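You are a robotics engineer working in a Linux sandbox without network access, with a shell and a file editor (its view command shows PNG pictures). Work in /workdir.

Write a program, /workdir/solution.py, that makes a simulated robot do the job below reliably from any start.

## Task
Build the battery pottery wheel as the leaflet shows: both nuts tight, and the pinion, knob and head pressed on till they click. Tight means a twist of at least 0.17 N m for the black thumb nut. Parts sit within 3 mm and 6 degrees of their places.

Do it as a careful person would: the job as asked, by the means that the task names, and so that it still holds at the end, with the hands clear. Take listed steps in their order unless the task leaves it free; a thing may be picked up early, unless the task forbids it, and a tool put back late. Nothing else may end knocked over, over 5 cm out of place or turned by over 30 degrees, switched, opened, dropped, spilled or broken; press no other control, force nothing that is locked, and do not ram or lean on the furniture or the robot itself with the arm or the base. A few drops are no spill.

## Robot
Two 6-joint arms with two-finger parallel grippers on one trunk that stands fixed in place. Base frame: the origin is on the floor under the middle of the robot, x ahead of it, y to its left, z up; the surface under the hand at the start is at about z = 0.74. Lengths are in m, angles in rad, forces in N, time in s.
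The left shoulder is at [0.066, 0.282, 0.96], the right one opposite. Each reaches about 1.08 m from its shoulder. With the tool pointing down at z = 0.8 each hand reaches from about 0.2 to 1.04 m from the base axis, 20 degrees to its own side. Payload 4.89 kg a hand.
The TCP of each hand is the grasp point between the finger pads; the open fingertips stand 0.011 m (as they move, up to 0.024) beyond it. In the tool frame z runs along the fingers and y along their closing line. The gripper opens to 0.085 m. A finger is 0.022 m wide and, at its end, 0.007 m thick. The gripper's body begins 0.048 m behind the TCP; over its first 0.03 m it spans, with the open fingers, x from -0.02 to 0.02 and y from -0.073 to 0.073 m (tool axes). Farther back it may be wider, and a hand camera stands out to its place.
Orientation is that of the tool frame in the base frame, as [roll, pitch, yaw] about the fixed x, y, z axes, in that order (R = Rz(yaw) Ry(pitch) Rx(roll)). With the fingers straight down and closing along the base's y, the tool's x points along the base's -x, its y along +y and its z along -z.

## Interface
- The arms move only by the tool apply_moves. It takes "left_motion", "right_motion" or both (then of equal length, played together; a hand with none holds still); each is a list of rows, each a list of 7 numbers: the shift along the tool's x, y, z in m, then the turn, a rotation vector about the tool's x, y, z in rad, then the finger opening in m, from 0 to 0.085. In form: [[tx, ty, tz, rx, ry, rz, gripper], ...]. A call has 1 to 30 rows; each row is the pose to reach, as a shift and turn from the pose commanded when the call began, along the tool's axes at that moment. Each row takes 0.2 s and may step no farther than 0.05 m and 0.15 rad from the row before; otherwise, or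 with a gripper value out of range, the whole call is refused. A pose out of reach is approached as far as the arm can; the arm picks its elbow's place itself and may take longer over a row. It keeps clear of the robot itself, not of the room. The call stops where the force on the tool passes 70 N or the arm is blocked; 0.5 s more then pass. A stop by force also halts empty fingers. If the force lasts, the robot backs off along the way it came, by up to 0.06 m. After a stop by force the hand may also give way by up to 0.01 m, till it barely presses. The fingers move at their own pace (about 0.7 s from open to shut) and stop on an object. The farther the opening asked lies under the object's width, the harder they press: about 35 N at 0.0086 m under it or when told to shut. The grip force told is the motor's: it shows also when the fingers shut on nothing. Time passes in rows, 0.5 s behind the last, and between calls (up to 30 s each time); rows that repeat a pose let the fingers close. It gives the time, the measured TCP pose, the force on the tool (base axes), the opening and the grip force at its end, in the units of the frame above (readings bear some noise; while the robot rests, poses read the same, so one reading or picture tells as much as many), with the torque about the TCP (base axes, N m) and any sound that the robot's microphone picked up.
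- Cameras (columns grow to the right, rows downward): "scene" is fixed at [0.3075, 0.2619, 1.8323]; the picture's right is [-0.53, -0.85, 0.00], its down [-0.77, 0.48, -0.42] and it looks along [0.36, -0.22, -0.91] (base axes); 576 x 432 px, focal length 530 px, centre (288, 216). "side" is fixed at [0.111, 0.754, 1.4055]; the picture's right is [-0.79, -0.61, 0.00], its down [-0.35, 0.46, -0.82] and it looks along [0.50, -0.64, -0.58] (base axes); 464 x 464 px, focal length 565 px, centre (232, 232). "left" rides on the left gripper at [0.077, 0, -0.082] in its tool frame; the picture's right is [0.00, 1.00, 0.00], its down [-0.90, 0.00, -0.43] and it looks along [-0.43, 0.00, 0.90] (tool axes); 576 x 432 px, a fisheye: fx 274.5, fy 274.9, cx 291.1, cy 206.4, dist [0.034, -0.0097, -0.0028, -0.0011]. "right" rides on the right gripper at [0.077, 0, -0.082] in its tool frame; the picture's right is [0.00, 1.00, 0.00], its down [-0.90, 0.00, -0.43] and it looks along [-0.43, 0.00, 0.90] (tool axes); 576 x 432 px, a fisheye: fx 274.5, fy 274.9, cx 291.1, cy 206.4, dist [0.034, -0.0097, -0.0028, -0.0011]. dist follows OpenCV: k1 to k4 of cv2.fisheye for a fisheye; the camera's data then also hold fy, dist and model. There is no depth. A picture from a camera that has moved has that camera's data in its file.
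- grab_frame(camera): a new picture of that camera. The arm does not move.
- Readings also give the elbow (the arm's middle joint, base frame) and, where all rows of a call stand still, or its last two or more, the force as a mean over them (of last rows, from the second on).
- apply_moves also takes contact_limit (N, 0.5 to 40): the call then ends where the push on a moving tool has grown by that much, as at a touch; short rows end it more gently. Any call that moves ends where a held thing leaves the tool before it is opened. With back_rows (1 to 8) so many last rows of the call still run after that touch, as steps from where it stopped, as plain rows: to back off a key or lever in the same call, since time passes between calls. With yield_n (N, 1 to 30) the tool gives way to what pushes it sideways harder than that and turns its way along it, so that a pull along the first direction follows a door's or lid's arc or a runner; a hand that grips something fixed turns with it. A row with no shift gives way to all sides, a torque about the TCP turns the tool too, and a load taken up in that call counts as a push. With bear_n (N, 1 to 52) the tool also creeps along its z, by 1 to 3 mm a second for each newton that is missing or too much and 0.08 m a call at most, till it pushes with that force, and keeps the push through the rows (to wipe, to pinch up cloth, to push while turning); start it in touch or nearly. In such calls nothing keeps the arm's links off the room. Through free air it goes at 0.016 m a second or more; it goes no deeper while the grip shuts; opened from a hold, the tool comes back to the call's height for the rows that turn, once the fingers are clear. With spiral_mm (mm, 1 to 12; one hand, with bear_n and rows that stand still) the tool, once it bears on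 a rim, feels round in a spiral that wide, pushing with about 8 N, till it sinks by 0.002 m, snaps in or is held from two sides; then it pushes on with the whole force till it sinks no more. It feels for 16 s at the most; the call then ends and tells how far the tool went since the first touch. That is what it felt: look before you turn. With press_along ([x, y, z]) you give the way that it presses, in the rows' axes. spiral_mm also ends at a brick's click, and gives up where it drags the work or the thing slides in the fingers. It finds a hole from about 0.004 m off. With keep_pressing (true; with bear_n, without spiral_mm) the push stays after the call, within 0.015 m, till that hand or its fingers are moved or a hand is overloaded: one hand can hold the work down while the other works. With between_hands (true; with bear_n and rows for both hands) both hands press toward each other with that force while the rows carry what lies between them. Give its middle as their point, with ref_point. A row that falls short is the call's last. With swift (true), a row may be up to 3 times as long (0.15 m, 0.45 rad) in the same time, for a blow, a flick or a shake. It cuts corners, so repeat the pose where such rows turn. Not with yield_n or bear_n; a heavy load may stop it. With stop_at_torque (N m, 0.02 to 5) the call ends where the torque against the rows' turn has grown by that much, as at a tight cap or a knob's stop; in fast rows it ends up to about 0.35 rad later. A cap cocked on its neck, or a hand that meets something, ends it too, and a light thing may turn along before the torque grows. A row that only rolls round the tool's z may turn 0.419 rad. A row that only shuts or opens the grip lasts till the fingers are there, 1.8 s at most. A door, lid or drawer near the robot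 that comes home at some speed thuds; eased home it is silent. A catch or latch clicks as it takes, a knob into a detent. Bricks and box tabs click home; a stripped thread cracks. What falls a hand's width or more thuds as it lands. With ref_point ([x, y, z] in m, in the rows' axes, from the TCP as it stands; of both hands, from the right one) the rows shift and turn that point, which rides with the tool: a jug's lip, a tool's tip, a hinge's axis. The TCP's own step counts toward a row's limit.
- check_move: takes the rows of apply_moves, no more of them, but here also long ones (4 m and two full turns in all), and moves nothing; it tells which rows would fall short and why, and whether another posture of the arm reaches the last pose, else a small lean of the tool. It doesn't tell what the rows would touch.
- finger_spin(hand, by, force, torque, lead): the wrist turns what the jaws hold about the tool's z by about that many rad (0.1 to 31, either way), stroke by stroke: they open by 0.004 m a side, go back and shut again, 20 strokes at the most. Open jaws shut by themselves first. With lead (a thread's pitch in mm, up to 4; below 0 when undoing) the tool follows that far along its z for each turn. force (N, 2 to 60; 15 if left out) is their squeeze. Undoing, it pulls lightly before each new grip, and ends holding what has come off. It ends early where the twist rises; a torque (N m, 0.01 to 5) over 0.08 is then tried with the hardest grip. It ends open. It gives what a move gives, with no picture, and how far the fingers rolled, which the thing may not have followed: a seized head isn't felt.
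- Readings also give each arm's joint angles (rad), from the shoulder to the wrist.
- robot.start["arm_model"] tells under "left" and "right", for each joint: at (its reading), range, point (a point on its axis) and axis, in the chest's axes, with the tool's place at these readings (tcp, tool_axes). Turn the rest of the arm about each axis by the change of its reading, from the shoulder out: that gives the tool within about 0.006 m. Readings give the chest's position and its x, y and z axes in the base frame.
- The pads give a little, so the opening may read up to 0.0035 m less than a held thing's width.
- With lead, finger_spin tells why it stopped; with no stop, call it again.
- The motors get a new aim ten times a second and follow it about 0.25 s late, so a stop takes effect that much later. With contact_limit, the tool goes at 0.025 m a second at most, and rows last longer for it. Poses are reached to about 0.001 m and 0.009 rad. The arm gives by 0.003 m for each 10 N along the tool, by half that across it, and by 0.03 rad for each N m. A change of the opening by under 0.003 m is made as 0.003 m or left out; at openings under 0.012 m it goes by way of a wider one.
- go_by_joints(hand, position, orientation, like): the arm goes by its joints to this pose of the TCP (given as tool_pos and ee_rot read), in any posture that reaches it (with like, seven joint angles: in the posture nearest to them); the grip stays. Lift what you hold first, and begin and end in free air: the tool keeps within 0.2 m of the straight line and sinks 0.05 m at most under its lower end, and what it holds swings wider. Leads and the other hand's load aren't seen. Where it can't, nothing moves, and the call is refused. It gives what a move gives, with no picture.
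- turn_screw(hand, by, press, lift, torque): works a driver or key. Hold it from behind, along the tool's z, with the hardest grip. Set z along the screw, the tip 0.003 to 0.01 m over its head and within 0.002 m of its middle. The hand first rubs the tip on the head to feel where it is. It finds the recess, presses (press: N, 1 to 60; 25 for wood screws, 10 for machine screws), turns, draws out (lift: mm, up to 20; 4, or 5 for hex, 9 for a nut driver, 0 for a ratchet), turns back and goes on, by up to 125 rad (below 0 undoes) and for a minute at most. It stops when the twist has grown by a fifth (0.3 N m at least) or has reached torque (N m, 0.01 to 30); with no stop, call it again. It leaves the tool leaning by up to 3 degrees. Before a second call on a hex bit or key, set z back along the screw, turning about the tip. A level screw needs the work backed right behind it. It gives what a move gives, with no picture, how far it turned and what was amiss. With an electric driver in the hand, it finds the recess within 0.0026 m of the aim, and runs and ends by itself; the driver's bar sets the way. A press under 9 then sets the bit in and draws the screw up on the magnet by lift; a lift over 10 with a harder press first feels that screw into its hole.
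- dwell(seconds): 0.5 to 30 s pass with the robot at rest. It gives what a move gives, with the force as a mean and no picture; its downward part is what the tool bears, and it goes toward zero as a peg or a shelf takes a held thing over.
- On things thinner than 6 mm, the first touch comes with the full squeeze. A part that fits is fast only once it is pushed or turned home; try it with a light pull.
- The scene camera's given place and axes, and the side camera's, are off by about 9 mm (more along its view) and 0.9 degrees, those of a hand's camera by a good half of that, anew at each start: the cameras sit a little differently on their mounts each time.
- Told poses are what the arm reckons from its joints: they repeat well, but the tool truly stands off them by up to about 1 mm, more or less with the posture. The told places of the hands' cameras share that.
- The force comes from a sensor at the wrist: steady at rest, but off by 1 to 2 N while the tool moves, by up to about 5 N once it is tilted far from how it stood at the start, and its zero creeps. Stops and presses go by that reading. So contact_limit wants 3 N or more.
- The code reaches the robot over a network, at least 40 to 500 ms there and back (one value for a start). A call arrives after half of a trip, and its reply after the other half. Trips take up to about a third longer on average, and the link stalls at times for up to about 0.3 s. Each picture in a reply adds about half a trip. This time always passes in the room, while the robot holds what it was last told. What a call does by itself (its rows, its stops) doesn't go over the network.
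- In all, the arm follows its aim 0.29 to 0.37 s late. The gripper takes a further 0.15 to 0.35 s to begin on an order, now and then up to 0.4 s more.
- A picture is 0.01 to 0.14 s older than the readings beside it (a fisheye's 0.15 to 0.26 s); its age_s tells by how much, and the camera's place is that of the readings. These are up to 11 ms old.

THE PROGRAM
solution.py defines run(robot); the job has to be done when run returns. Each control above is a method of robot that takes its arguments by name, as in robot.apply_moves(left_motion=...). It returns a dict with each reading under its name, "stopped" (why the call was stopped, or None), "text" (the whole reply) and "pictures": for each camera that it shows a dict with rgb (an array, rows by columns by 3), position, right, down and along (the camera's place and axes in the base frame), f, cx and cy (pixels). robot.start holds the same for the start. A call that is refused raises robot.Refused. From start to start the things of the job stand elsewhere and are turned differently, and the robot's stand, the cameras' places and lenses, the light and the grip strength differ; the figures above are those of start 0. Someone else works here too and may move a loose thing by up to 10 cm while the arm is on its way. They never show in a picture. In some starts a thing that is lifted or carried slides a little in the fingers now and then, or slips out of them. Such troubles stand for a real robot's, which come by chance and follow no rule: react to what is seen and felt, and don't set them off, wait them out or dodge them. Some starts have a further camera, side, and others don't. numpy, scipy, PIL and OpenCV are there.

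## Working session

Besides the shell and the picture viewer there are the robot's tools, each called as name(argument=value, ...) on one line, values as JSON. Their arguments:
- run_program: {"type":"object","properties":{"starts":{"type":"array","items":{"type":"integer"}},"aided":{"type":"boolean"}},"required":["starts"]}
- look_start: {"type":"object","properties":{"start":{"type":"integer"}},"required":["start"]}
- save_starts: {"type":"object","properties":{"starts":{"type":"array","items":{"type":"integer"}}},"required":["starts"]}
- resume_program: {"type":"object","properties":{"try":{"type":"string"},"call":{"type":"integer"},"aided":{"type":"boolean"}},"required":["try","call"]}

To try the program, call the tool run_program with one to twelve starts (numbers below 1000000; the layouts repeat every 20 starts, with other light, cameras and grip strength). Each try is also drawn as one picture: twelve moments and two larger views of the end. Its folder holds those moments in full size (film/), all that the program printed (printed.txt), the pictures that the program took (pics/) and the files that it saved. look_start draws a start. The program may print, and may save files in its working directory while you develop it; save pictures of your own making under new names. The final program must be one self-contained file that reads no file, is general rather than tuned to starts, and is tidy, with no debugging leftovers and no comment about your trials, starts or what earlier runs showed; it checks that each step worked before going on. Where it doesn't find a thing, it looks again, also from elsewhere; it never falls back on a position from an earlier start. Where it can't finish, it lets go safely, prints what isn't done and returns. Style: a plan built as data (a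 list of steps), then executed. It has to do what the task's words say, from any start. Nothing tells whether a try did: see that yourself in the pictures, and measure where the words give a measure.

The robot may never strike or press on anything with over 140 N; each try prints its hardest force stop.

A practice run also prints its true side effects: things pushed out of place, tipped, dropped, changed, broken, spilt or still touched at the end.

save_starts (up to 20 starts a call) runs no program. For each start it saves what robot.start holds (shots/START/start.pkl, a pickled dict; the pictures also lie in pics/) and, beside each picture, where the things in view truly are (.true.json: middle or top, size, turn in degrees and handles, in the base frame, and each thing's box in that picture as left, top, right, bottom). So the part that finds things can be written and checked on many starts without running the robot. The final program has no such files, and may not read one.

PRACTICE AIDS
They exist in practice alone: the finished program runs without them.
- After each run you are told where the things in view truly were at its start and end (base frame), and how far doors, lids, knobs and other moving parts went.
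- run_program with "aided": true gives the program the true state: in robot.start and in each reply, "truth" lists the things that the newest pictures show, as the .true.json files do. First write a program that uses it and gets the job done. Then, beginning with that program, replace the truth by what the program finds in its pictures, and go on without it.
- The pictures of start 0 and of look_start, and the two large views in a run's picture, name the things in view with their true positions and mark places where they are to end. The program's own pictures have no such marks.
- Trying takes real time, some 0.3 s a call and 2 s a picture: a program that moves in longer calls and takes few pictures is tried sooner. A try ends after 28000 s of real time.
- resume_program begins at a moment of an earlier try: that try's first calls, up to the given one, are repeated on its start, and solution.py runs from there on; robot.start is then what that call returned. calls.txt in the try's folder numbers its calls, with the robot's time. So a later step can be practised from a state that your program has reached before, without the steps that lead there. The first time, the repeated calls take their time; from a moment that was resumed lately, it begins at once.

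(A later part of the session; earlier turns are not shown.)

```bash
cd /workdir && cat dev/src/10* dev/src/20*
```

```text
"""Builds the battery pottery wheel in the order of its leaflet.

The job is the list PLAN. Every part has a solid model, which is matched to the
pictures of the hand cameras to find the part on the table, in the fingers and
in its place. Models and PLAN are written in mm and degrees, all else in m and rad.
"""
from dataclasses import dataclass

import cv2
import numpy as np
from numpy.linalg import inv, norm
from scipy.ndimage import maximum_filter
from scipy.spatial import cKDTree
from scipy.spatial.transform import Rotation

MM = 0.001
DEG = np.pi / 180
TABLE = 0.74


# ---------------------------------------------------------------- poses

def rot(vector):
    return cv2.Rodrigues(np.array(vector, float))[0]


def turn_of(pose):
    return Rotation.from_matrix(pose[:3, :3]).as_rotvec()


def frame(position=(0, 0, 0), axes=np.eye(3)):
    pose = np.eye(4)
    pose[:3, :3], pose[:3, 3] = axes, position
    return pose


def upright(x, y, z, yaw=0.0):
    return frame((x, y, z), rot([0, 0, yaw]))


def nudge(step):
    return frame(step[:3], rot(step[3:]))


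def raised(pose, height):
    return frame((0, 0, height)) @ pose


def carry(pose, points):
    return np.asarray(points) @ pose[:3, :3].T + pose[:3, 3]


def yaw_of(pose):
    return np.arctan2(pose[1, 0], pose[0, 0])


def lean_of(pose):
    return np.arccos(np.clip(pose[2, 2], -1, 1))


def apart(a, b):
    """Distance between two poses in the plane of the table."""
    return norm(a[:2, 3] - b[:2, 3])


def wrap(angle, period=2 * np.pi):
    return (angle + period / 2) % period - period / 2


def unit(vectors):
    return vectors / np.maximum(norm(vectors, axis=-1, keepdims=True), 1e-12)


def line(a, b, step):
    return np.linspace(a, b, int(norm(np.subtract(b, a)) / step) + 2)


def lattice(low, high, step):
    """A grid of points that fills a box, as an array with the coordinates last."""
    return np.stack(np.meshgrid(*[np.arange(a, b + 1e-9, step) for a, b in zip(low, high)], indexing='ij'), -1)


# ---------------------------------------------------------------- solids

class Lathe:
    """A solid of revolution about a vertical axis, given by its (radius, height) profile."""

    def __init__(self, colour, profile, at=(0, 0)):
        self.colour = colour
        self.profile = np.array(profile, float) * MM
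        self.at = np.array([*at, 0.0]) * MM

    def hit(self, eye, rays, up):
        """Distance along each ray to the surface, and how far the surface faces up there."""
        (x, y, z), (dx, dy, dz) = eye - self.at, rays.T
        best, level = np.full(len(rays), np.inf), np.zeros(len(rays))
        for (r0, z0), (r1, z1) in zip(self.profile, self.profile[1:]):
            if z0 == z1:
                t = (z0 - z) / dz
                r = np.hypot(x + t * dx, y + t * dy)
                found = [(t, (r - r0) * (r - r1) <= 0)]
            else:
                slope = (r1 - r0) / (z1 - z0)
                r = r0 + slope * (z - z0)
                a = dx * dx + dy * dy - (slope * dz) ** 2
                b = x * dx + y * dy - r * slope * dz
                square = b * b - a * (x * x + y * y - r * r)
                root = np.sqrt(np.maximum(square, 0))
                found = [(t, (square > 0) & ((z + t * dz - z0) * (z + t * dz - z1) <= 0))
                         for t in ((root - b) / a, (-root - b) / a)]
            for t, inside in found:
                nearer = np.flatnonzero(inside & (t > 0) & (t < best))
                if len(nearer):
                    best[nearer] = t[nearer]
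                    outward = unit((x, y) + t[nearer, None] * rays[nearer, :2]) @ up[:2]
                    level[nearer] = ((z1 - z0) * outward + (r0 - r1) * up[2]) / np.hypot(r1 - r0, z1 - z0)
        return best, level

    def curves(self, eye, step):
        """The edges and the silhouette as they are seen from the eye."""
        x, y, z = eye - self.at
        for r, height in np.unique(self.profile, axis=0):
            if r > 0:
                a = np.linspace(0, 2 * np.pi, max(12, int(2 * np.pi * r / step)) + 1)
                yield self.at + np.c_[r * np.cos(a), r * np.sin(a), np.full_like(a, height)]
        for (r0, z0), (r1, z1) in zip(self.profile, self.profile[1:]):
            if z1 > z0:
                cosine = (r0 + (r1 - r0) * (z - z0) / (z1 - z0)) / (np.hypot(x, y) + 1e-9)
                for side in (-1, 1) if abs(cosine) < 1 else ():
                    a = np.arctan2(y, x) + side * np.arccos(cosine)
                    ends = [[(r + 2e-5) * np.cos(a), (r + 2e-5) * np.sin(a), h] for r, h in ((r0, z0), (r1, z1))]
                    yield self.at + line(*ends, step)


class Gear(Lathe):
    """A toothed disc with one tooth on its x axis. The teeth are taken as flat, at half its thickness."""
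    THICKNESS, LEVEL, FOOT, TIP = 8.0, 4.4, 2.55, 0.75       # the last two are half widths of a tooth

    def __init__(self, colour, teeth, root, tip):
        super().__init__(colour, [(0, 0), (root, 0), (root, self.THICKNESS), (0, self.THICKNESS)])
        tooth = np.array([root - 1j * self.FOOT, tip - 1j * self.TIP, tip + 1j * self.TIP, root + 1j * self.FOOT]) * MM
        rim = np.outer(np.exp(2j * np.pi * np.arange(teeth + 1) / teeth), tooth).ravel()[:-3]
        self.rim = np.c_[rim.real, rim.imag, np.full(len(rim), self.LEVEL * MM)]
        self.pitch, self.flank = 2 * np.pi / teeth, (np.angle(tooth[2:]), abs(tooth[2:]))

    def hit(self, eye, rays, up):
        best, level = super().hit(eye, rays, up)
        t = (self.LEVEL * MM - eye[2]) / rays[:, 2]
        x, y = eye[:2, None] + t * rays[:, :2].T
        nearer = (t > 0) & (t < best) & (np.hypot(x, y) < np.interp(abs(wrap(np.arctan2(y, x), self.pitch)), *self.flank))
        best[nearer], level[nearer] = t[nearer], 0.5
        return best, level

    def curves(self, eye, step):
        yield from super().curves(eye, step)
        yield np.concatenate([line(a, b, 1.5 * step)[:-1] for a, b in zip(self.rim, self.rim[1:])] + [self.rim[-1:]])


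class Prism:
    """A prism on a convex, counter-clockwise outline, with its top drawn in by `inset` (one figure, or x and y)."""

    def __init__(self, colour, corners, bottom, top, inset=0):
        self.colour = colour
        corners, ones = np.array(corners, float), np.ones(len(corners))
        outward = unit(np.roll(corners, -1, 0) - corners) @ [[0, -1], [1, 0]]
        previous = np.roll(outward, 1, 0)
        mitre = (outward + previous) / (1 + (outward * previous).sum(1, keepdims=True))
        self.rims = np.c_[corners, bottom * ones] * MM, np.c_[corners - mitre * inset, top * ones] * MM
        walls = unit(np.c_[outward * (top - bottom), (outward ** 2 * inset).sum(1)])
        self.normals = np.r_[walls, [[0, 0, -1], [0, 0, 1]]]
        self.offsets = np.r_[(walls * self.rims[0]).sum(1), -bottom * MM, top * MM]

    def hit(self, eye, rays, up):
        rate = self.normals @ rays.T + 1e-15
        t = (self.offsets - self.normals @ eye)[:, None] / rate
        enter, leave = np.where(rate < 0, t, 0), np.where(rate > 0, t, np.inf).min(0)
        face, enter = enter.argmax(0), enter.max(0)
        return np.where(enter < leave, enter, np.inf), (self.normals @ up)[face]

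    def curves(self, eye, step):
        for rim in self.rims:
            yield from (line(a, b, step) for a, b in zip(rim, np.roll(rim, -1, 0)))
        yield from (line(a, b, step) for a, b in zip(*self.rims))

    def distance(self, points):
        """How far the points lie outside; less than zero inside."""
        return (self.normals @ points.T - self.offsets[:, None]).max(0)


def rod(colour, steps, bottom=0, bore=0, at=(0, 0)):
    """A stack of cylinders, each given as (radius, top)."""
    profile = [(bore, bottom)]
    for radius, top in steps:
        profile += [(radius, profile[-1][1]), (radius, top)]
    profile.append((bore, profile[-1][1]))
    return Lathe(colour, profile + profile[:1] * (bore > 0), at)


def box(colour, x, y, length, width, bottom, top, inset=0):
    corners = [(x + i * length / 2, y + j * width / 2) for i, j in ((-1, -1), (1, -1), (1, 1), (-1, 1))]
    return Prism(colour, corners, bottom, top, inset)


def pocket(colour, x, y, length, width, bottom, top, wall=2.1):
    return [side for s in (-1, 1) for side in (
        box(colour, x + s * (length + wall) / 2, y, wall, width + 2 * wall, bottom, top),
        box(colour, x, y + s * (width + wall) / 2, length + 2 * wall, wall, bottom, top))]


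def cast(scene, eye, rays):
    """Follows rays into a list of (solids, pose).

    Gives for each the distance, the number of the solid met (-1 for none) and how far it faces up there.
    """
    depth, which, level = np.full(len(rays), np.inf), np.full(len(rays), -1), np.ones(len(rays))
    number = 0
    for solids, pose in scene:
        local_eye, local_rays = carry(inv(pose), eye), rays @ pose[:3, :3] + 1e-12
        for solid in solids:
            t, flat = solid.hit(local_eye, local_rays, pose[2, :3])
            nearer = t < depth
            depth[nearer], which[nearer], level[nearer] = t[nearer], number, flat[nearer]
            number += 1
    return depth, which, np.maximum(level, 0)


def surface(solids, step):
    """Points on the edges and all over the outside of the solids."""
    edges = outline(solids, np.array([0, 0, 2.0]), step)[0]
    low, high, points = edges.min(0), edges.max(0), [edges]
    for direction in np.r_[np.eye(3), -np.eye(3)]:
        eye = (low + high) / 2 + 5 * direction
        rays = unit(lattice(low, np.where(direction, low, high), step).reshape(-1, 3) - eye)
        depth = cast([(solids, np.eye(4))], eye, rays)[0]
        points.append(eye + (rays * depth[:, None])[np.isfinite(depth)])
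    return np.concatenate(points)


def outline(solids, eye, step):
    """Points on the edges of the solids, and the edges' directions there."""
    curves = [curve for solid in solids for curve in solid.curves(eye, step)]
    return (np.concatenate([(c[1:] + c[:-1]) / 2 for c in curves]),
            np.concatenate([unit(np.diff(c, axis=0)) for c in curves]))


# ---------------------------------------------------------------- the parts and the plan

# How each material looks on a level face, on a wall and in glare, where the table looks like WOOD.
WOOD = np.array([176, 130, 89])
COLOURS = {
    'black': ((88, 80, 72), (38, 30, 24), (110, 102, 95)), 'grey': ((109, 107, 104), (66, 62, 58), (135, 132, 128)),
    'white': ((252, 246, 238), (170, 148, 122), (290, 285, 275)), 'steel': ((183, 165, 150), (80, 73, 68), (240, 235, 230)),
    'tin': ((192, 176, 160), (113, 81, 53), (270, 262, 255)), 'brass': ((220, 168, 64), (105, 60, 8), (265, 265, 205)),
    'red': ((240, 84, 72), (135, 35, 25), (290, 125, 110)), 'orange': ((250, 130, 72), (165, 66, 24), (265, 180, 130)),
    'yellow': ((238, 196, 60), (155, 105, 15), (280, 245, 115)), 'green': ((181, 231, 191), (99, 120, 88), (215, 265, 225)),
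    'teal': ((74, 177, 172), (42, 100, 88), (115, 220, 212)), 'blue': ((83, 112, 182), (42, 55, 86), (115, 148, 220)),
    'purple': ((160, 126, 178), (125, 94, 138), (195, 160, 212)), 'hole': ((25, 35, 25),) * 3,
    'print': ((250, 244, 235), (225, 215, 200), (250, 244, 235)),
}


@dataclass(frozen=True)
class Handle:
    """A place by which the jaws can hold a part."""
    width: float
    height: float           # of its middle
    x: float = 0
    jaws: tuple = None      # allowed directions of the closing line; None is any


@dataclass(eq=False)
class Part:
    name: str
    solids: list
    handles: list = ()      # the part is put in by the first of them
    tips: float = 0         # height of the fingertips over the part's foot in that grip
    period: float = 0       # turn after which the part looks the same; 0 if it is round

    def __post_init__(self):
        above = np.array([0.0, 0.0, 2.0])
        edges = outline(self.solids, above, MM)[0]
        self.low, self.high = edges.min(0), edges.max(0)
        self.middle, self.height = (self.low + self.high) / 2, self.high[2]
        self.radius = norm(edges[:, :2], axis=1).max()
        self.cloud = surface(self.solids, max(4 * MM, self.radius / 16))
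        self.colour = self.solids[0].colour
        body = outline([solid for solid in self.solids if solid.colour == self.colour], above, MM)[0]
        self.core = (body.min(0) + body.max(0)) / 2     # middle of what has the main colour

    @property
    def keyed(self):
        """Whether the part fits only when it is turned the right way."""
        return self.period > 90


def socket(radius):
    """The mouth of a hole in the underside of a part."""
    return rod('hole', [(radius, 0)], -0.05)


SPINDLE, IDLER_PIN, MOTOR_RING, CONTROL_POCKET = (-35, 0), (1.8, 17.2), (27.5, 24.05), (62, -30)
BATTERY_POCKET, PEG, STUDS = (10, -36.2), (36.3, 34.1), ((80, 45), (-80, -45))

CHASSIS = Part('chassis', [
    box('grey', 0, 0, 190, 120, 0, 9.8), box('grey', 0, 0, 184, 114, 9.8, 13), box('grey', 0, 0, 184, 114, 13, 15, 2.3),
    *pocket('grey', *BATTERY_POCKET, 50.5, 28.5, 15, 23), box('red', 28.1, -36.2, 12.5, 25.5, 15, 15.2),
    *pocket('grey', *CONTROL_POCKET, 32.5, 26.3, 15, 21.7), rod('grey', [(16.2, 23)], 15, 13.6, MOTOR_RING),
    rod('grey', [(9, 34.3)], 15, at=SPINDLE), rod('steel', [(3.9, 65.5)], 34.3, at=SPINDLE),
    rod('steel', [(3, 57)], 15, at=IDLER_PIN),
    *[rod('grey', [(5.9, 62)], 15, at=at) for at in STUDS], *[rod('steel', [(3, 72)], 62, at=at) for at in STUDS],
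], period=360)
PILLAR = Part('pillar', [rod('grey', [(5.9, 62)])], [Handle(11.8, 50)], tips=40)
CONTROL = Part('speed control', [box('blue', 0, 0, 30, 24, 0, 21.3), rod('steel', [(4.1, 50.5), (2.5, 59.5)], 21.3)],
               [Handle(24, 14, jaws=(90,)), Handle(30, 14, jaws=(0,)), Handle(8.2, 38)], tips=9, period=180)
BATTERY = Part('battery pack', [box('white', -6, 0, 36, 26, 0, 18), box('red', 18, 0, 12, 26, 0, 18)],
               [Handle(26, 12, jaws=(90,)), Handle(48, 12, jaws=(0,))], tips=10, period=360)
MOTOR = Part('motor', [rod('tin', [(12.7, 26.3)]), rod('steel', [(2.1, 36)], 26.3)], [Handle(25.6, 17)], tips=12)
PINION = Part('pinion', [Gear('red', 10, 6.5, 11.7), rod('red', [(7.35, 16.1)], 8), socket(2.2)],
              [Handle(14.7, 13), Handle(23, 5)], tips=9.5, period=36)
BEARING = Part('thrust bearing', [rod('brass', [(12, 9)], bore=4.7)], [Handle(24, 5.5)], tips=2)
SLEEVE = Part('spacer sleeve', [rod('black', [(7.3, 28)], bore=3.5)], [Handle(14.6, 18)], tips=15)
IDLER = Part('idler gear', [Gear('yellow', 16, 13.4, 18.2), rod('yellow', [(8.1, 16.3)], 8, 3.4), socket(3.4)],
             [Handle(16, 13), Handle(36, 5)], tips=9.5, period=22.5)
SPINDLE_GEAR = Part('spindle gear', [Gear('white', 24, 21.4, 25.9), rod('white', [(8, 37.8), (4.9, 47)], 8), socket(4.2)],
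                    [Handle(16, 26), Handle(51.5, 5)], tips=22, period=15)
COVER = Part('cover', [
    box('green', 0, 0, 190, 120, 0, 53.7), rod('green', [(16.8, 70)], 53.7, 8.8, SPINDLE),
    rod('green', [(4.6, 68)], 53.7, at=PEG), rod('hole', [(5.55, 53.8)], 53.7, at=CONTROL_POCKET),
    *[rod('hole', [(3.7, 53.8)], 53.7, at=at) for at in STUDS],
], [Handle(34.6, 65, SPINDLE[0], (0, 15, -15, 30, -30, 45, -45))], tips=56, period=360)
KNOB = Part('speed knob', [rod('white', [(13, 15)]), socket(2.6)], [Handle(26, 8)], tips=3)
NUTS = [Part('thumb nut', [rod('black', [(12.5, 13)], bore=3.3)], [Handle(25, 7)], tips=3) for _ in STUDS]
PAN = Part('slip pan', [
    Lathe('purple', [(18.6, 0), (43, 0), (50, 27), (46.8, 27), (40.6, 3), (21.7, 3), (21.7, 13), (18.6, 13), (18.6, 0)]),
], [Handle(43.4, 11)], tips=5)
HEAD = Part('wheel head', [rod('orange', [(8, 13), (27.8, 21)]), socket(5)], [Handle(55.6, 17), Handle(16, 6)], tips=11.5)
POST = Part('guide post', [rod('teal', [(9.3, 46), (5, 62)]), socket(4.9)], [Handle(18.6, 32)], tips=30)
GUIDE_ARM = Part('guide arm', [
    rod('teal', [(10.5, 14)], bore=5.5),
    Prism('teal', [(8.5, -6.35), (45.2, -6.35), (55.7, -2), (55.7, 2), (45.2, 6.35), (8.5, 6.35)], 0, 11.7),
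], [Handle(21, 7, 0, (90,)), Handle(12.7, 7, 28, (90,)), Handle(66, 7, 22.6, (0,))], tips=3, period=360)
LEAFLET = Part('leaflet', [box('print', 0, 0, 272, 410, 0, 260, inset=(135, 0))], period=360)


@dataclass(eq=False)
class Step:
    part: Part
    onto: Part              # the part that receives it
    at: tuple               # its place on the chassis
    height: float           # of its foot once it is home
    entry: float            # height at which its foot first meets something
    finish: str = 'set'     # 'set', 'click' or 'tighten'
    yaw: float = 0
    meshes: Part = None

    @property
    def seat(self):
        return upright(self.at[0] * MM, self.at[1] * MM, self.height * MM, self.yaw * DEG)

    @property
    def rise(self):
        """Height over the seat from which the part is lowered."""
        return (self.entry - self.height) * MM + GAP


TOWARD_HEAD = np.degrees(np.arctan2(SPINDLE[1] - PEG[1], SPINDLE[0] - PEG[0]))

PLAN = [
    Step(CONTROL, CHASSIS, CONTROL_POCKET, 16, 22),
    Step(BATTERY, CHASSIS, BATTERY_POCKET, 16, 23),
    Step(MOTOR, CHASSIS, MOTOR_RING, 16, 23),
    Step(PINION, MOTOR, MOTOR_RING, 44, 52, 'click'),
    Step(BEARING, CHASSIS, SPINDLE, 35, 66),
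    Step(SLEEVE, CHASSIS, IDLER_PIN, 16, 59),
    Step(IDLER, CHASSIS, IDLER_PIN, 44, 59, meshes=PINION),
    Step(SPINDLE_GEAR, CHASSIS, SPINDLE, 44, 66, meshes=IDLER),
    Step(COVER, CHASSIS, (0, 0), 10.7, 91),
    Step(KNOB, CONTROL, CONTROL_POCKET, 68, 76, 'click'),
    Step(NUTS[0], CHASSIS, STUDS[0], 64.5, 72, 'tighten'),
    Step(NUTS[1], CHASSIS, STUDS[1], 64.5, 72, 'tighten'),
    Step(PAN, COVER, SPINDLE, 64.5, 91),
    Step(HEAD, SPINDLE_GEAR, SPINDLE, 82.5, 91, 'click'),
    Step(POST, COVER, PEG, 64.5, 79),
    Step(GUIDE_ARM, POST, PEG, 110.5, 127, yaw=TOWARD_HEAD),
]
```

```bash
cd /workdir && cat dev/src/30* dev/src/40*
```

```text
# ---------------------------------------------------------------- pictures

STRESS_HUE = 1.3 * np.eye(3) - 0.6 / 3      # weighs changes of hue more than changes of brightness


def tip_reach(opening):
    """How far the fingertips stand beyond the TCP at this opening."""
    return np.sqrt(0.057 ** 2 - (opening / 2 - 0.0067) ** 2) - 0.0326


def gripper(opening):
    """Boxes that enclose the fingers and the gripper's body, in the tool frame."""
    half, tip = opening / 2 / MM, tip_reach(opening) / MM
    fingers = [link for s in (-1, 1) for link in (
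        box('black', 0, s * (half + 4), 22.5, 8, tip - 20, tip),
        box('black', 0, s * (half + 7), 22.5, 14, tip - 42, tip - 20),
        box('black', 0, s * (half + 19), 40, 38, -70, tip - 35))]
    return fingers + [box('black', 0, 0, 76, 130, -160, -50)]


def sample(image, pixels):
    flat = pixels.reshape(-1, 2).astype(np.float32)
    rows = np.zeros((len(flat) // 1024 + 1, 1024, 2), np.float32)
    rows.reshape(-1, 2)[:len(flat)] = flat
    values = cv2.remap(image, rows, None, cv2.INTER_LINEAR, borderMode=cv2.BORDER_REPLICATE)
    return values.reshape(-1, *image.shape[2:])[:len(flat)].reshape(*pixels.shape[:-1], *image.shape[2:])


def told_pose(picture):
    u, _, vt = np.linalg.svd(np.c_[picture['right'], picture['down'], picture['along']])
    return frame(picture['position'], u @ vt)


class View:
    """A picture of a hand's fisheye camera, with the fingers that stand in it."""

    def __init__(self, picture, told, mount, tool, opening):
        self.rgb = picture['rgb']
        self.told, self.pose, self.tool = told, told @ mount, tool
        self.fingers = (gripper(opening), tool)
        self.focal = np.array([picture['f'], picture['fy']])
        self.centre = np.array([picture['cx'], picture['cy']])
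        self.distortion = [*picture['dist'][::-1], 1]
        red, green, blue = np.moveaxis(self.rgb + 1.0, -1, 0)
        wooden = (abs(red / green - 1.35) < 0.15) & (abs(blue / green - 0.68) < 0.15) & (green > 70)
        self.gain = np.median(self.rgb[wooden], axis=0) / WOOD if wooden.mean() > 0.03 else np.ones(3)
        self.light = {}     # on the level faces of each material: below 0 is shade, 1 is glare
        smooth = cv2.GaussianBlur((self.rgb @ STRESS_HUE).astype(np.float32), (0, 0), 0.6)
        self.slopes = [cv2.Scharr(smooth, -1, 1 - k, k, scale=1 / 32) for k in (0, 1)]

    @property
    def eye(self):
        return self.pose[:3, 3]

    def pixels(self, local):
        across = np.maximum(np.hypot(local[..., 0], local[..., 1]), 1e-9)
        angle = np.arctan2(across, local[..., 2])
        scale = angle * np.polyval(self.distortion, angle * angle) / across
        return self.centre + self.focal * local[..., :2] * scale[..., None]

    def project(self, points):
        return self.pixels(carry(inv(self.pose), points))

    def rays(self, pixels):
        flat = (pixels - self.centre) / self.focal
        angle = bent = norm(flat, axis=-1, keepdims=True)
        for _ in range(4):
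            angle = bent / np.polyval(self.distortion, angle * angle)
        return np.concatenate([unit(flat) * np.sin(angle), np.cos(angle)], -1) @ self.pose[:3, :3].T

    def inside(self, pixels):
        framed = ((pixels > 3) & (pixels < np.array(self.rgb.shape[1::-1]) - 4)).all(-1)
        return framed & (norm(pixels - self.centre, axis=-1) < 1.03 * self.focal[0])

    def shows(self, points, others=()):
        """Which of the points are in the picture and hidden neither by the fingers nor by other things."""
        depth = cast([self.fingers, *others], self.eye, unit(points - self.eye))[0]
        return self.inside(self.project(points)) & (depth > norm(points - self.eye, axis=1) - 0.4 * MM)

    def window(self, part, pose, margin):
        """Corners of the rectangle of pixels round a part."""
        pixels = self.project(carry(pose, part.cloud))
        return pixels.min(0) - margin, pixels.max(0) + margin

    def colours(self, scene, which, level):
        """The colours in which a scene on the table should show, given what `cast` found."""
        looks = []
        for colour in [solid.colour for solids, _ in scene for solid in solids]:
            (top, wall, glaring), light = np.array(COLOURS[colour]), self.light.get(colour, 0)
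            looks.append((wall, top + light * (glaring - top if light > 0 else top)))
        wall, top = np.moveaxis(np.array(looks + [(WOOD, WOOD)])[which], 1, 0)
        return np.minimum((wall + level[:, None] * (top - wall)) * self.gain, 255)

    def paint(self, scene, pixels):
        return self.colours(scene, *cast(scene, self.eye, self.rays(pixels))[1:])

    def edges(self, model, others):
        """The edges of a model that show in this view: points, normals and the step in colour across them."""
        scene, points, tangents = [*model, *others], [], []
        for solids, pose in model:
            if not solids:
                continue
            step = max(MM, norm(pose[:3, 3] - self.eye) * 2.5 / self.focal[0])
            local_points, local_tangents = outline(solids, carry(inv(pose), self.eye), step)
            points.append(carry(pose, local_points))
            tangents.append(local_tangents @ pose[:3, :3].T)
        points, tangents = np.concatenate(points), np.concatenate(tangents)
        pixels, seen = self.project(points), self.shows(points, scene)
        normals = unit(self.project(points + 0.1 * MM * tangents) - pixels) @ [[0, 1], [-1, 0]]
        points, pixels, normals = points[seen], pixels[seen], normals[seen]
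        sides = self.paint(scene, np.r_[pixels + 0.7 * normals, pixels - 0.7 * normals])
        steps = (sides[:len(points)] - sides[len(points):]) @ STRESS_HUE
        plain = norm(steps, axis=1) > 15
        return points[plain], normals[plain], unit(steps[plain])

    def contrast(self, pixels, normals, steps):
        """Strength of the edges at these pixels, as far as they run and change colour as expected."""
        gx, gy = (sample(slope, pixels) for slope in self.slopes)
        agreeing = np.maximum(((gx * normals[..., :1] + gy * normals[..., 1:]) * steps).sum(-1), 0)
        return agreeing ** 3 / ((gx * gx + gy * gy).sum(-1) + 1e-6)

    def nearest_edge(self, pixels, normals, steps, reach):
        """Offset along each normal to the best edge within about `reach` pixels, and its weight."""
        offsets = np.arange(-np.ceil(4 * reach) - 2, np.ceil(4 * reach) + 3) / 2
        strength = self.contrast(pixels[:, None] + offsets[:, None] * normals[:, None], normals[:, None], steps[:, None])
        before, peak, after = strength[:, :-2], strength[:, 1:-1], strength[:, 2:]
        merit = peak * (peak >= before) * (peak > after) * np.exp(-0.5 * (offsets[1:-1] / reach) ** 2)
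        best = np.arange(len(pixels)), merit.argmax(1)
        before, peak, after, found = before[best], peak[best], after[best], merit[best] > 0
        offset = found * (offsets[best[1] + 1] + 0.25 * (before - after) / np.minimum(before - 2 * peak + after, -1e-6))
        return offset, found * peak ** 2 / (peak ** 2 + 16) / (1 + (1.5 * offset / reach) ** 2)


def fit(views, model, spread, others=(), reaches=(3, 2, 1.5, 1, 1), mount_spread=None):
    """Moves a model, a list of (solids, pose), as one body until its edges lie on those in the views.

    `spread` tells how far the six coordinates of its first member may be expected to change. With
    `mount_spread` the camera's error on its mount is solved for too, and is put into the views.
    Returns the first member's pose and the share of the model's edges that the views bear out.
    """
    spread = np.r_[spread, np.zeros(6) if mount_spread is None else mount_spread]
    start, free, state = model[0][1], np.flatnonzero(spread), np.zeros(12)

    def pixels(view, points, state):
        camera = view.pose if mount_spread is None else view.told @ nudge(state[6:])
        return view.pixels(carry(inv(camera) @ start @ nudge(state[:6]), points))

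    if mount_spread is not None:
        mount = inv(views[0].told) @ views[0].pose
        state[6:] = *mount[:3, 3], *turn_of(mount)
    for reach in reaches:
        now = start @ nudge(state[:6])
        normal = np.diag(spread[free] ** -2.0)
        pull, weights = -normal @ state[free], []
        for view in views:
            points, normals, steps = view.edges([(solids, now @ inv(start) @ pose) for solids, pose in model], others)
            points = carry(inv(now), points)
            at = pixels(view, points, state)
            offset, weight = view.nearest_edge(at, normals, steps, reach)
            rates = np.array([((pixels(view, points, state + 1e-6 * np.eye(12)[i]) - at) * normals).sum(1) * 1e6
                              for i in free])
            normal, pull = normal + (rates * weight) @ rates.T, pull + rates @ (weight * offset)
            weights.append(weight)
        state[free] += np.linalg.solve(normal, pull)
        for view in views if mount_spread is not None else ():
            view.pose = view.told @ nudge(state[6:])
    weights = np.concatenate(weights)
    return start @ nudge(state[:6]), weights.sum() / (len(weights) + 5)


def sliding(part, distance, angle=0.15):
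    """The spread of a part that stands on a level face."""
    return [distance, distance, 0, 0, 0, angle * (part.period > 0)]


# ---------------------------------------------------------------- finding things

def likeness(seen, expected):
    """How well colours agree, from 0 to 1. Shade counts for little, hue for much."""
    ratio = np.log(seen + np.float32(35)) - np.log(expected + np.float32(35))
    shade = ratio.mean(-1)
    hue = ((ratio - shade[..., None]) ** 2).sum(-1)
    return np.exp(-0.5 * (hue / 0.11 ** 2 + (shade / np.where(shade < 0, 0.4, 0.25)) ** 2))


def likeness_to(view, colours, seen):
    """Likeness to the best of the named materials."""
    faces = [np.minimum(face * view.gain, 255) for colour in colours for face in COLOURS[colour]]
    return np.max([likeness(seen, face.astype(np.float32)) for face in faces], axis=0)


class Backdrop:
    """A view at half size, and how well the table and the things already known explain each pixel."""

    def __init__(self, view, known):
        self.view = view
        self.seen = cv2.pyrDown(view.rgb).astype(np.float32)
        pixels = lattice((0, 0), np.array(self.seen.shape[:2]) - 1, 1)[..., ::-1] * 2
        rays = view.rays(pixels)
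        self.explained = likeness(self.seen, WOOD * view.gain)
        self.open = view.inside(pixels)
        self.open &= cast([view.fingers], view.eye, rays.reshape(-1, 3))[1].reshape(self.open.shape) < 0
        for part, pose in known:
            low, high = view.window(part, pose, 6)
            near = ((pixels >= low) & (pixels <= high)).all(-1)
            covered = np.zeros(near.shape, np.uint8)
            covered[near] = cast([(part.solids, pose)], view.eye, rays[near])[1] >= 0
            covered = cv2.dilate(covered, np.ones((3, 3))) > 0
            fits = 1 if part is LEAFLET else likeness_to(view, {s.colour for s in part.solids}, self.seen[covered])
            self.explained[covered] = np.maximum(self.explained[covered], fits)

    def novelty(self, colours):
        """For each pixel, the chance that it shows one of the materials where none is known to be."""
        fits = likeness_to(self.view, colours, self.seen)
        return (fits / (fits + self.explained + 0.03)).astype(np.float32)


def candidates(backdrops, part, points, count):
    """Of a lattice of points, those on which the views agree that something of the part's colour is there."""
    total, weight = 0, 0.3
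    for backdrop in backdrops:
        view = backdrop.view
        size = min((part.high - part.low)[:2]) / 2 * view.focal[0] / 2 / (view.eye[2] - TABLE)
        novelty, shown = backdrop.novelty([part.colour]), backdrop.open.astype(np.float32)
        inner, outer = (cv2.GaussianBlur(novelty * shown, (0, 0), k * size)
                        / (cv2.GaussianBlur(shown, (0, 0), k * size) + 0.01) for k in (0.5, 1.5))
        pixels = view.project(points)
        trust = sample(shown, pixels / 2) * view.inside(pixels) * unit(view.eye - points)[..., 2] ** 4
        total, weight = total + trust * sample(inner - 0.7 * outer, pixels / 2), weight + trust
    votes = total / weight
    peaks = (votes == maximum_filter(votes, 7)) & (votes > max(0.03, 0.25 * votes.max()))
    return points[peaks][np.argsort(-votes[peaks])[:count]]


class Trial:
    """Rates poses of a part near one point by how its colours fill its silhouette, and only that."""

    def __init__(self, backdrops, part, point, others):
        self.part, self.patches = part, []
        reach = norm(part.high - part.middle) * 1.2 + 10 * MM
        for backdrop in backdrops:
            view = backdrop.view
            radius = reach * view.focal[0] / norm(point - view.eye)
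            pixels = view.project(point) + lattice((-radius, -radius), (radius, radius), max(1, radius / 22)).reshape(-1, 2)
            pixels = pixels[view.inside(pixels) & (sample(backdrop.open.astype(np.float32), pixels / 2) > 0.9)]
            rays, seen = view.rays(pixels), sample(view.rgb.astype(np.float32), pixels)
            explained = sample(backdrop.explained.astype(np.float32), pixels / 2)
            fits = {colour: likeness_to(view, [colour], seen) for colour in {s.colour for s in part.solids}}
            chances = np.array([fits[s.colour] / (fits[s.colour] + explained + 0.03) for s in part.solids])
            self.patches.append((view.eye, rays, cast(others, view.eye, rays)[0], chances))

    def gain(self, pose):
        total = 0
        for eye, rays, hidden_beyond, chances in self.patches:
            depth, which, _ = cast([(self.part.solids, pose)], eye, rays)
            shown = np.flatnonzero(depth < hidden_beyond)
            total += (chances[which[shown], shown] - 0.3).sum()
        return total

    def climb(self, pose, steps):
        """Improves a pose by shifts and by turns about the part's middle, in ever smaller steps."""
        best, middle = self.gain(pose), frame(self.part.middle)
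        for scale in (1, 0.5, 0.25):
            for _ in range(4):
                before = best
                for step in np.diag(steps)[np.flatnonzero(steps)] * scale:
                    for sign in (1, -1):
                        tried = pose @ middle @ nudge(sign * step) @ inv(middle)
                        gain = self.gain(tried)
                        if gain > best:
                            best, pose = gain, tried
                            break
                if best == before:
                    break
        return best, pose


def colour_match(view, part, pose, others):
    """The share of what stands out from the background in and round a silhouette that the part explains.

    Also sets how the part's material is lit in the view.
    """
    low, high = view.window(part, pose, 10)
    grid = lattice(low, high, max(1, (high - low).max() / 70))
    shape, pixels, scene = grid.shape[:2], grid.reshape(-1, 2), [(part.solids, pose), *others]
    rays = view.rays(pixels)
    _, which, level = cast(scene, view.eye, rays)
    own = (which >= 0) & (which < len(part.solids))
    near = maximum_filter(own.reshape(shape), 11).ravel() & view.inside(pixels)
    near &= cast([view.fingers], view.eye, rays)[1] < 0
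    if (own & near).sum() < 20:
        return 0.0
    seen = np.log(sample(view.rgb, pixels)[near] + 35.0)

    def misfit(colours):
        colours = cv2.GaussianBlur(colours.reshape(*shape, 3), (0, 0), 1).reshape(-1, 3)
        error = seen - np.log(colours[near] + 35)
        error -= 0.75 * error.mean(1, keepdims=True)
        return ((error - 0.8 * error.mean()) ** 2).sum()

    def misfit_in(light):
        view.light[part.colour] = light
        return misfit(view.colours(scene, which, level))

    under_hand = norm(carry(pose, part.middle) - view.tool[:3, 3]) < 0.07
    best = misfit_in(min((0, 0.4, 0.8, 1.2) + (-0.25, -0.45, -0.65) * bool(under_hand), key=misfit_in))
    return max(0, 1 - best / misfit(view.paint(others, pixels)))


def rate(views, part, pose, spread, others, **options):
    """Fits a part from a pose; gives how sure it is that the part is there, from 0 to 1, and the fitted pose."""
    for view in views:
        colour_match(view, part, pose, others)
    phases = (0, -1 / 3, 1 / 3) if isinstance(part.solids[0], Gear) else (0,)
    pose, support = max((fit(views, [(part.solids, pose @ upright(0, 0, 0, phase * part.period * DEG))], spread, others, **options)
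                         for phase in phases), key=lambda result: result[1])
    return support * np.mean([colour_match(view, part, pose, others) for view in views]) ** 2, pose


def neighbours(known, part, pose):
    return [(thing.solids, at) for thing, at in known if thing is not part and apart(at, pose) < thing.radius + part.radius + 0.05]


def covered(point, known):
    """Whether a known thing stands over a point or on it."""
    scene = [(part.solids, pose) for part, pose in known]
    return cast(scene, point + [0, 0, 1], np.array([[0, 0, -1.0]]))[0][0] < 1


def best_views(backdrops, part, point, count=3):
    """The backdrops that show a place largest and from most nearly above."""
    def merit(backdrop):
        view = backdrop.view
        shown = view.shows(point + lattice((-1, -1, 0), (1, 1, 0), 1).reshape(-1, 3) * 0.6 * part.radius).mean()
        return shown ** 2 * (view.eye[2] - point[2]) / norm(view.eye - point) ** 2
    merits = np.array([merit(backdrop) for backdrop in backdrops])
    return [backdrops[i] for i in np.argsort(-merits)[:count] if merits[i] >= 0.2 * merits.max()]


def match_standing(backdrops, part, point, yaws, known):
    """The best (rating, pose) of a part that stands upright with its middle near a point."""
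    chosen, others = best_views(backdrops, part, point), neighbours(known, part, frame(point))
    trial = Trial(chosen, part, point, others)
    starts = sorted((upright(*point, yaw) @ frame(-part.core) for yaw in yaws), key=trial.gain)[-4:]
    steps = [part.radius / 6, part.radius / 6, 0, 0, 0, 0.15 * part.keyed]
    pose = max((trial.climb(start, steps) for start in starts), key=lambda result: result[0])[1]
    reaches = (12, 8, 5, 3, 2, 1.5) if part.radius > 0.1 else (3, 2, 1.5, 1, 1)
    return rate([backdrop.view for backdrop in chosen], part, pose, sliding(part, 0.01), others, reaches=reaches)


def find_standing(backdrops, part, area, known, level=TABLE):
    """(rating, pose) for each place in an area at which the part may be standing."""
    level += part.core[2]
    if part is LEAFLET:
        points, yaws = lattice((0.95, -0.2, level), (1.1, 0.2, level), 0.15).reshape(-1, 3), [0]
    else:
        grid = lattice((*area[0], level), (*area[1], level), max(3 * MM, part.radius / 12))
        points = candidates(backdrops, part, grid, 3 if part.radius > 0.04 else 6)
        points = [point for point in points if not covered(point, known)]
        yaws = np.arange(0, part.period, 20) * DEG if part.keyed else [0]
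    return [match_standing(backdrops, part, point, yaws, known) for point in points]
```

```bash
cd /workdir && cat dev/src/50* dev/src/60*
```

```text
# ---------------------------------------------------------------- the hands

WIDE_OPEN = 0.085
LONGEST_SPAN = 0.812        # from the shoulder to the first wrist joint
WRIST_RANGE = 2.95
CAMERA_AND_WRIST = [box('black', 72, 0, 76, 70, -135, -70), box('black', 0, 0, 130, 130, -310, -160)]


class Trouble(Exception):
    """Something went wrong with a step, which can be tried again."""


class Lost(Trouble):
    """A thing is not where it was taken to be."""

    def __init__(self, part, pose):
        super().__init__(f'the {part.name} is not where it should be')
        self.part, self.near = part, pose[:2, 3]


class Hopeless(Exception):
    """The job cannot be finished."""


def tool_axes(heading, lean=0.0):
    """Fingers down, the camera looking toward `heading` and the fingertips leaning that way."""
    return rot([0, 0, heading]) @ rot([0, -lean, 0]) @ np.diag([-1.0, 1.0, -1.0])


def heading_of(tool):
    return np.arctan2(-tool[0, 1], tool[1, 1])


class Hand:
    """One arm with its gripper and camera. `pose` is the commanded pose of the TCP."""

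    def __init__(self, robot, name):
        self.robot, self.name = robot, name
        self.side = 1 if name == 'left' else -1
        self.shoulder = np.array([0.06, 0.42 * self.side, 0.96])
        self.rest = frame((0.38, 0.56 * self.side, 1.0), tool_axes(0))
        self.mount = np.eye(4)      # from the camera's told pose to its true one
        self.height_error = 0.0     # of the told poses, against the table
        self.brackets = []          # the camera's told pose in the tool frame, from each picture
        self.heard = ''             # all sounds since this was last cleared
        self.load = None            # the held part and its pose in the tool frame
        self.read(robot.start)
        self.pose = self.measured
        self.opening = min(self.width, WIDE_OPEN)

    def read(self, reply):
        self.reply = reply
        self.width = reply[f'{self.name}_gripper_width']
        self.heard += str(reply.get('heard', ''))

    @property
    def measured(self):
        axes = Rotation.from_euler('xyz', self.reply[f'{self.name}_ee_rot']).as_matrix()
        return raised(frame(self.reply[f'{self.name}_tool_pos'], axes), -self.height_error)

    def look(self):
        picture = self.robot.grab_frame(camera=self.name)['pictures'][self.name]
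        told = raised(told_pose(picture), -self.height_error)
        self.brackets.append(inv(self.measured) @ told)
        bracket = np.mean(self.brackets, axis=0)
        u, _, vt = np.linalg.svd(bracket[:3, :3])
        self.pose = told @ inv(frame(bracket[:3, 3], u @ vt))
        return View(picture, told, self.mount, self.pose, min(self.width, WIDE_OPEN))

    def posture(self, pose):
        """The arm's span from shoulder to wrist, its bearing and the turn of its last joint at a pose."""
        wrist = pose[:3, 3] - 0.242 * pose[:3, 2] - self.shoulder
        bearing = np.arctan2(wrist[1], wrist[0]) + self.side * np.arcsin(min(1, 0.134 / norm(wrist[:2])))
        across = np.array([-np.sin(bearing), np.cos(bearing), 0])
        link = unit(np.cross(pose[:3, 2], across))
        span = norm(wrist - 0.1 * link - across * (wrist @ across))
        return span, bearing, np.arctan2(link @ pose[:3, 1], -link @ pose[:3, 0])

    def reaches(self, pose, spare=0.0):
        span, _, twist = self.posture(pose)
        return span < LONGEST_SPAN - spare and abs(twist) < WRIST_RANGE and pose[1, 3] * self.side > -0.3

    def nearest_reached(self, pose):
        """The pose, drawn toward the shoulder as far as is needed to reach it."""
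        inward = frame((*unit(self.shoulder[:2] - pose[:2, 3]) * 3 * MM, 0))
        while self.posture(pose)[0] > LONGEST_SPAN:
            pose = inward @ pose
        return pose

    def swing(self, start, end):
        """The turn about the vertical from one pose to another that stays within the wrist's range."""
        (_, bearing0, twist0), (_, bearing1, twist1) = self.posture(start), self.posture(end)
        return bearing1 - twist1 - bearing0 + twist0

    def between(self, start, end, step=0.047):
        """Poses in rows' distance along the straight way from one pose to another."""
        shift, swing = end[:3, 3] - start[:3, 3], self.swing(start, end)
        rest = turn_of(inv(upright(0, 0, 0, swing) @ start) @ end)
        count = int(max(norm(shift) / step, (abs(swing) + norm(rest)) / 0.14)) + 1
        return [frame(start[:3, 3] + t * shift, rot([0, 0, t * swing]) @ start[:3, :3] @ rot(t * rest))
                for t in np.arange(1, count + 1) / count]

    def play(self, poses, **options):
        """Goes through the poses; returns why the motion was stopped, or None."""
        for first in range(0, len(poses), 22):
            start, part = self.pose, poses[first:first + 22]
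            rows = [[*map(float, (*step[:3, 3], *turn_of(step), self.opening))] for step in inv(start) @ np.array(part)]
            self.read(self.robot.apply_moves(**{f'{self.name}_motion': rows}, **options))
            self.pose, measured = part[-1], self.measured
            error = inv(self.pose) @ measured
            if self.reply['stopped'] or 'bear_n' in options or 'yield_n' in options:
                self.pose = measured
                if self.reply['stopped']:
                    return self.reply['stopped']
            elif norm(error[:3, 3]) > 6 * MM or norm(turn_of(error)) > 0.05:
                self.pose = measured
                return 'the arm fell short'
        return None

    def move(self, *poses, step=0.047, **options):
        """Goes straight from pose to pose, with a halt at each corner."""
        rows, start = [], self.pose
        for pose in poses:
            rows += rows[-1:] + self.between(start, pose, step)
            start = pose
        return self.play(rows, **options)

    def go(self, *poses, **options):
        """Like move, through free air."""
        stopped = self.move(*poses, **options)
        self.check_hold()
        if stopped:
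            raise Trouble(f'the {self.name} hand did not get where it was sent: {stopped}')

    def bear(self, poses, force, **options):
        """Goes through the poses while it presses straight down."""
        return self.play(poses, bear_n=force, press_along=[*map(float, -self.pose[2, :3])], **options)

    def check_hold(self):
        if self.load and self.width < self.load[0].width * MM - 6 * MM:
            part, self.load = self.load[0], None
            raise Lost(part, self.pose)

    def set_opening(self, opening):
        self.opening = float(np.clip(opening, 0, WIDE_OPEN))
        self.play([self.pose])


# ---------------------------------------------------------------- choosing grips and ways

FINGER_ROOM = 12 * MM       # by which the jaws stand wider than a part that they go round
HOVER = 20 * MM             # of the fingertips over a part that is looked at
GAP = 8 * MM                # between a held part and what it is about to meet
LEANS = (0, 8 * DEG, 16 * DEG)      # a tool that leans outward reaches farther


def clearance(boxes, pose, points):
    """Least distance from the points to boxes that stand at a pose."""
    local = carry(inv(pose), points)
    local = local[(abs(local[:, :2]) < 0.2).all(1)]
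    return min((solid.distance(local).min() for solid in boxes), default=1) if len(local) else 1


def grips(part, pose, lean):
    """The tool poses that hold a standing part; the second half is the first turned by half a turn."""
    jaws = np.arange(0, 180, 15) if part.jaws is None else np.array(part.jaws)
    tips = carry(pose, np.array([*part.held_at, part.tips + 11 * np.sin(lean)]) * MM)
    all_axes = [tool_axes(yaw_of(pose) + turn * DEG, lean) for turn in np.r_[jaws - 90, jaws + 90]]
    return [frame(tips - axes[:, 2] * tip_reach(part.width * MM), axes) for axes in all_axes]


def grip_costs(hand, part, poses, rise, points):
    """How awkward each grip is; infinite where the hand would hit something or cannot rise from it."""
    boxes, costs = gripper(part.width * MM + FINGER_ROOM) + CAMERA_AND_WRIST, []
    for pose in poses:
        reached = hand.reaches(pose, 2 * MM) and hand.reaches(raised(pose, rise), 2 * MM)
        room = clearance(boxes, pose, points) if reached else 0
        span, _, twist = hand.posture(pose)
        costs.append(np.inf if room < 1.5 * MM else
                     0.02 / min(room, 0.02) + 0.25 * abs(twist) + 2 * (abs(twist) > 2.6) + span + 60 * max(0, span - 0.78))
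    return np.array(costs)


def best_grips(hand, part, source, target, rise, points, leans):
    """The cheapest (cost, tool pose at the source, tool pose at the target) by which a hand can move a part."""
    best = (np.inf, None, None)
    for lean in leans:
        picks, places = grips(part, source, lean), grips(part, target, lean)
        costs = (grip_costs(hand, part, picks, part.height - part.tips * MM + HOVER, points)[:, None]
                 + grip_costs(hand, part, places, rise, points) + 20 * lean)
        if part.jaws is not None:
            same = np.eye(len(picks), dtype=bool)
            costs[~(same | np.roll(same, len(part.jaws), 0) & (part.period == 180))] = np.inf
        i, j = np.unravel_index(costs.argmin(), costs.shape)
        best = min(best, (costs[i, j], picks[i], places[j]), key=lambda way: way[0])
    return best
```

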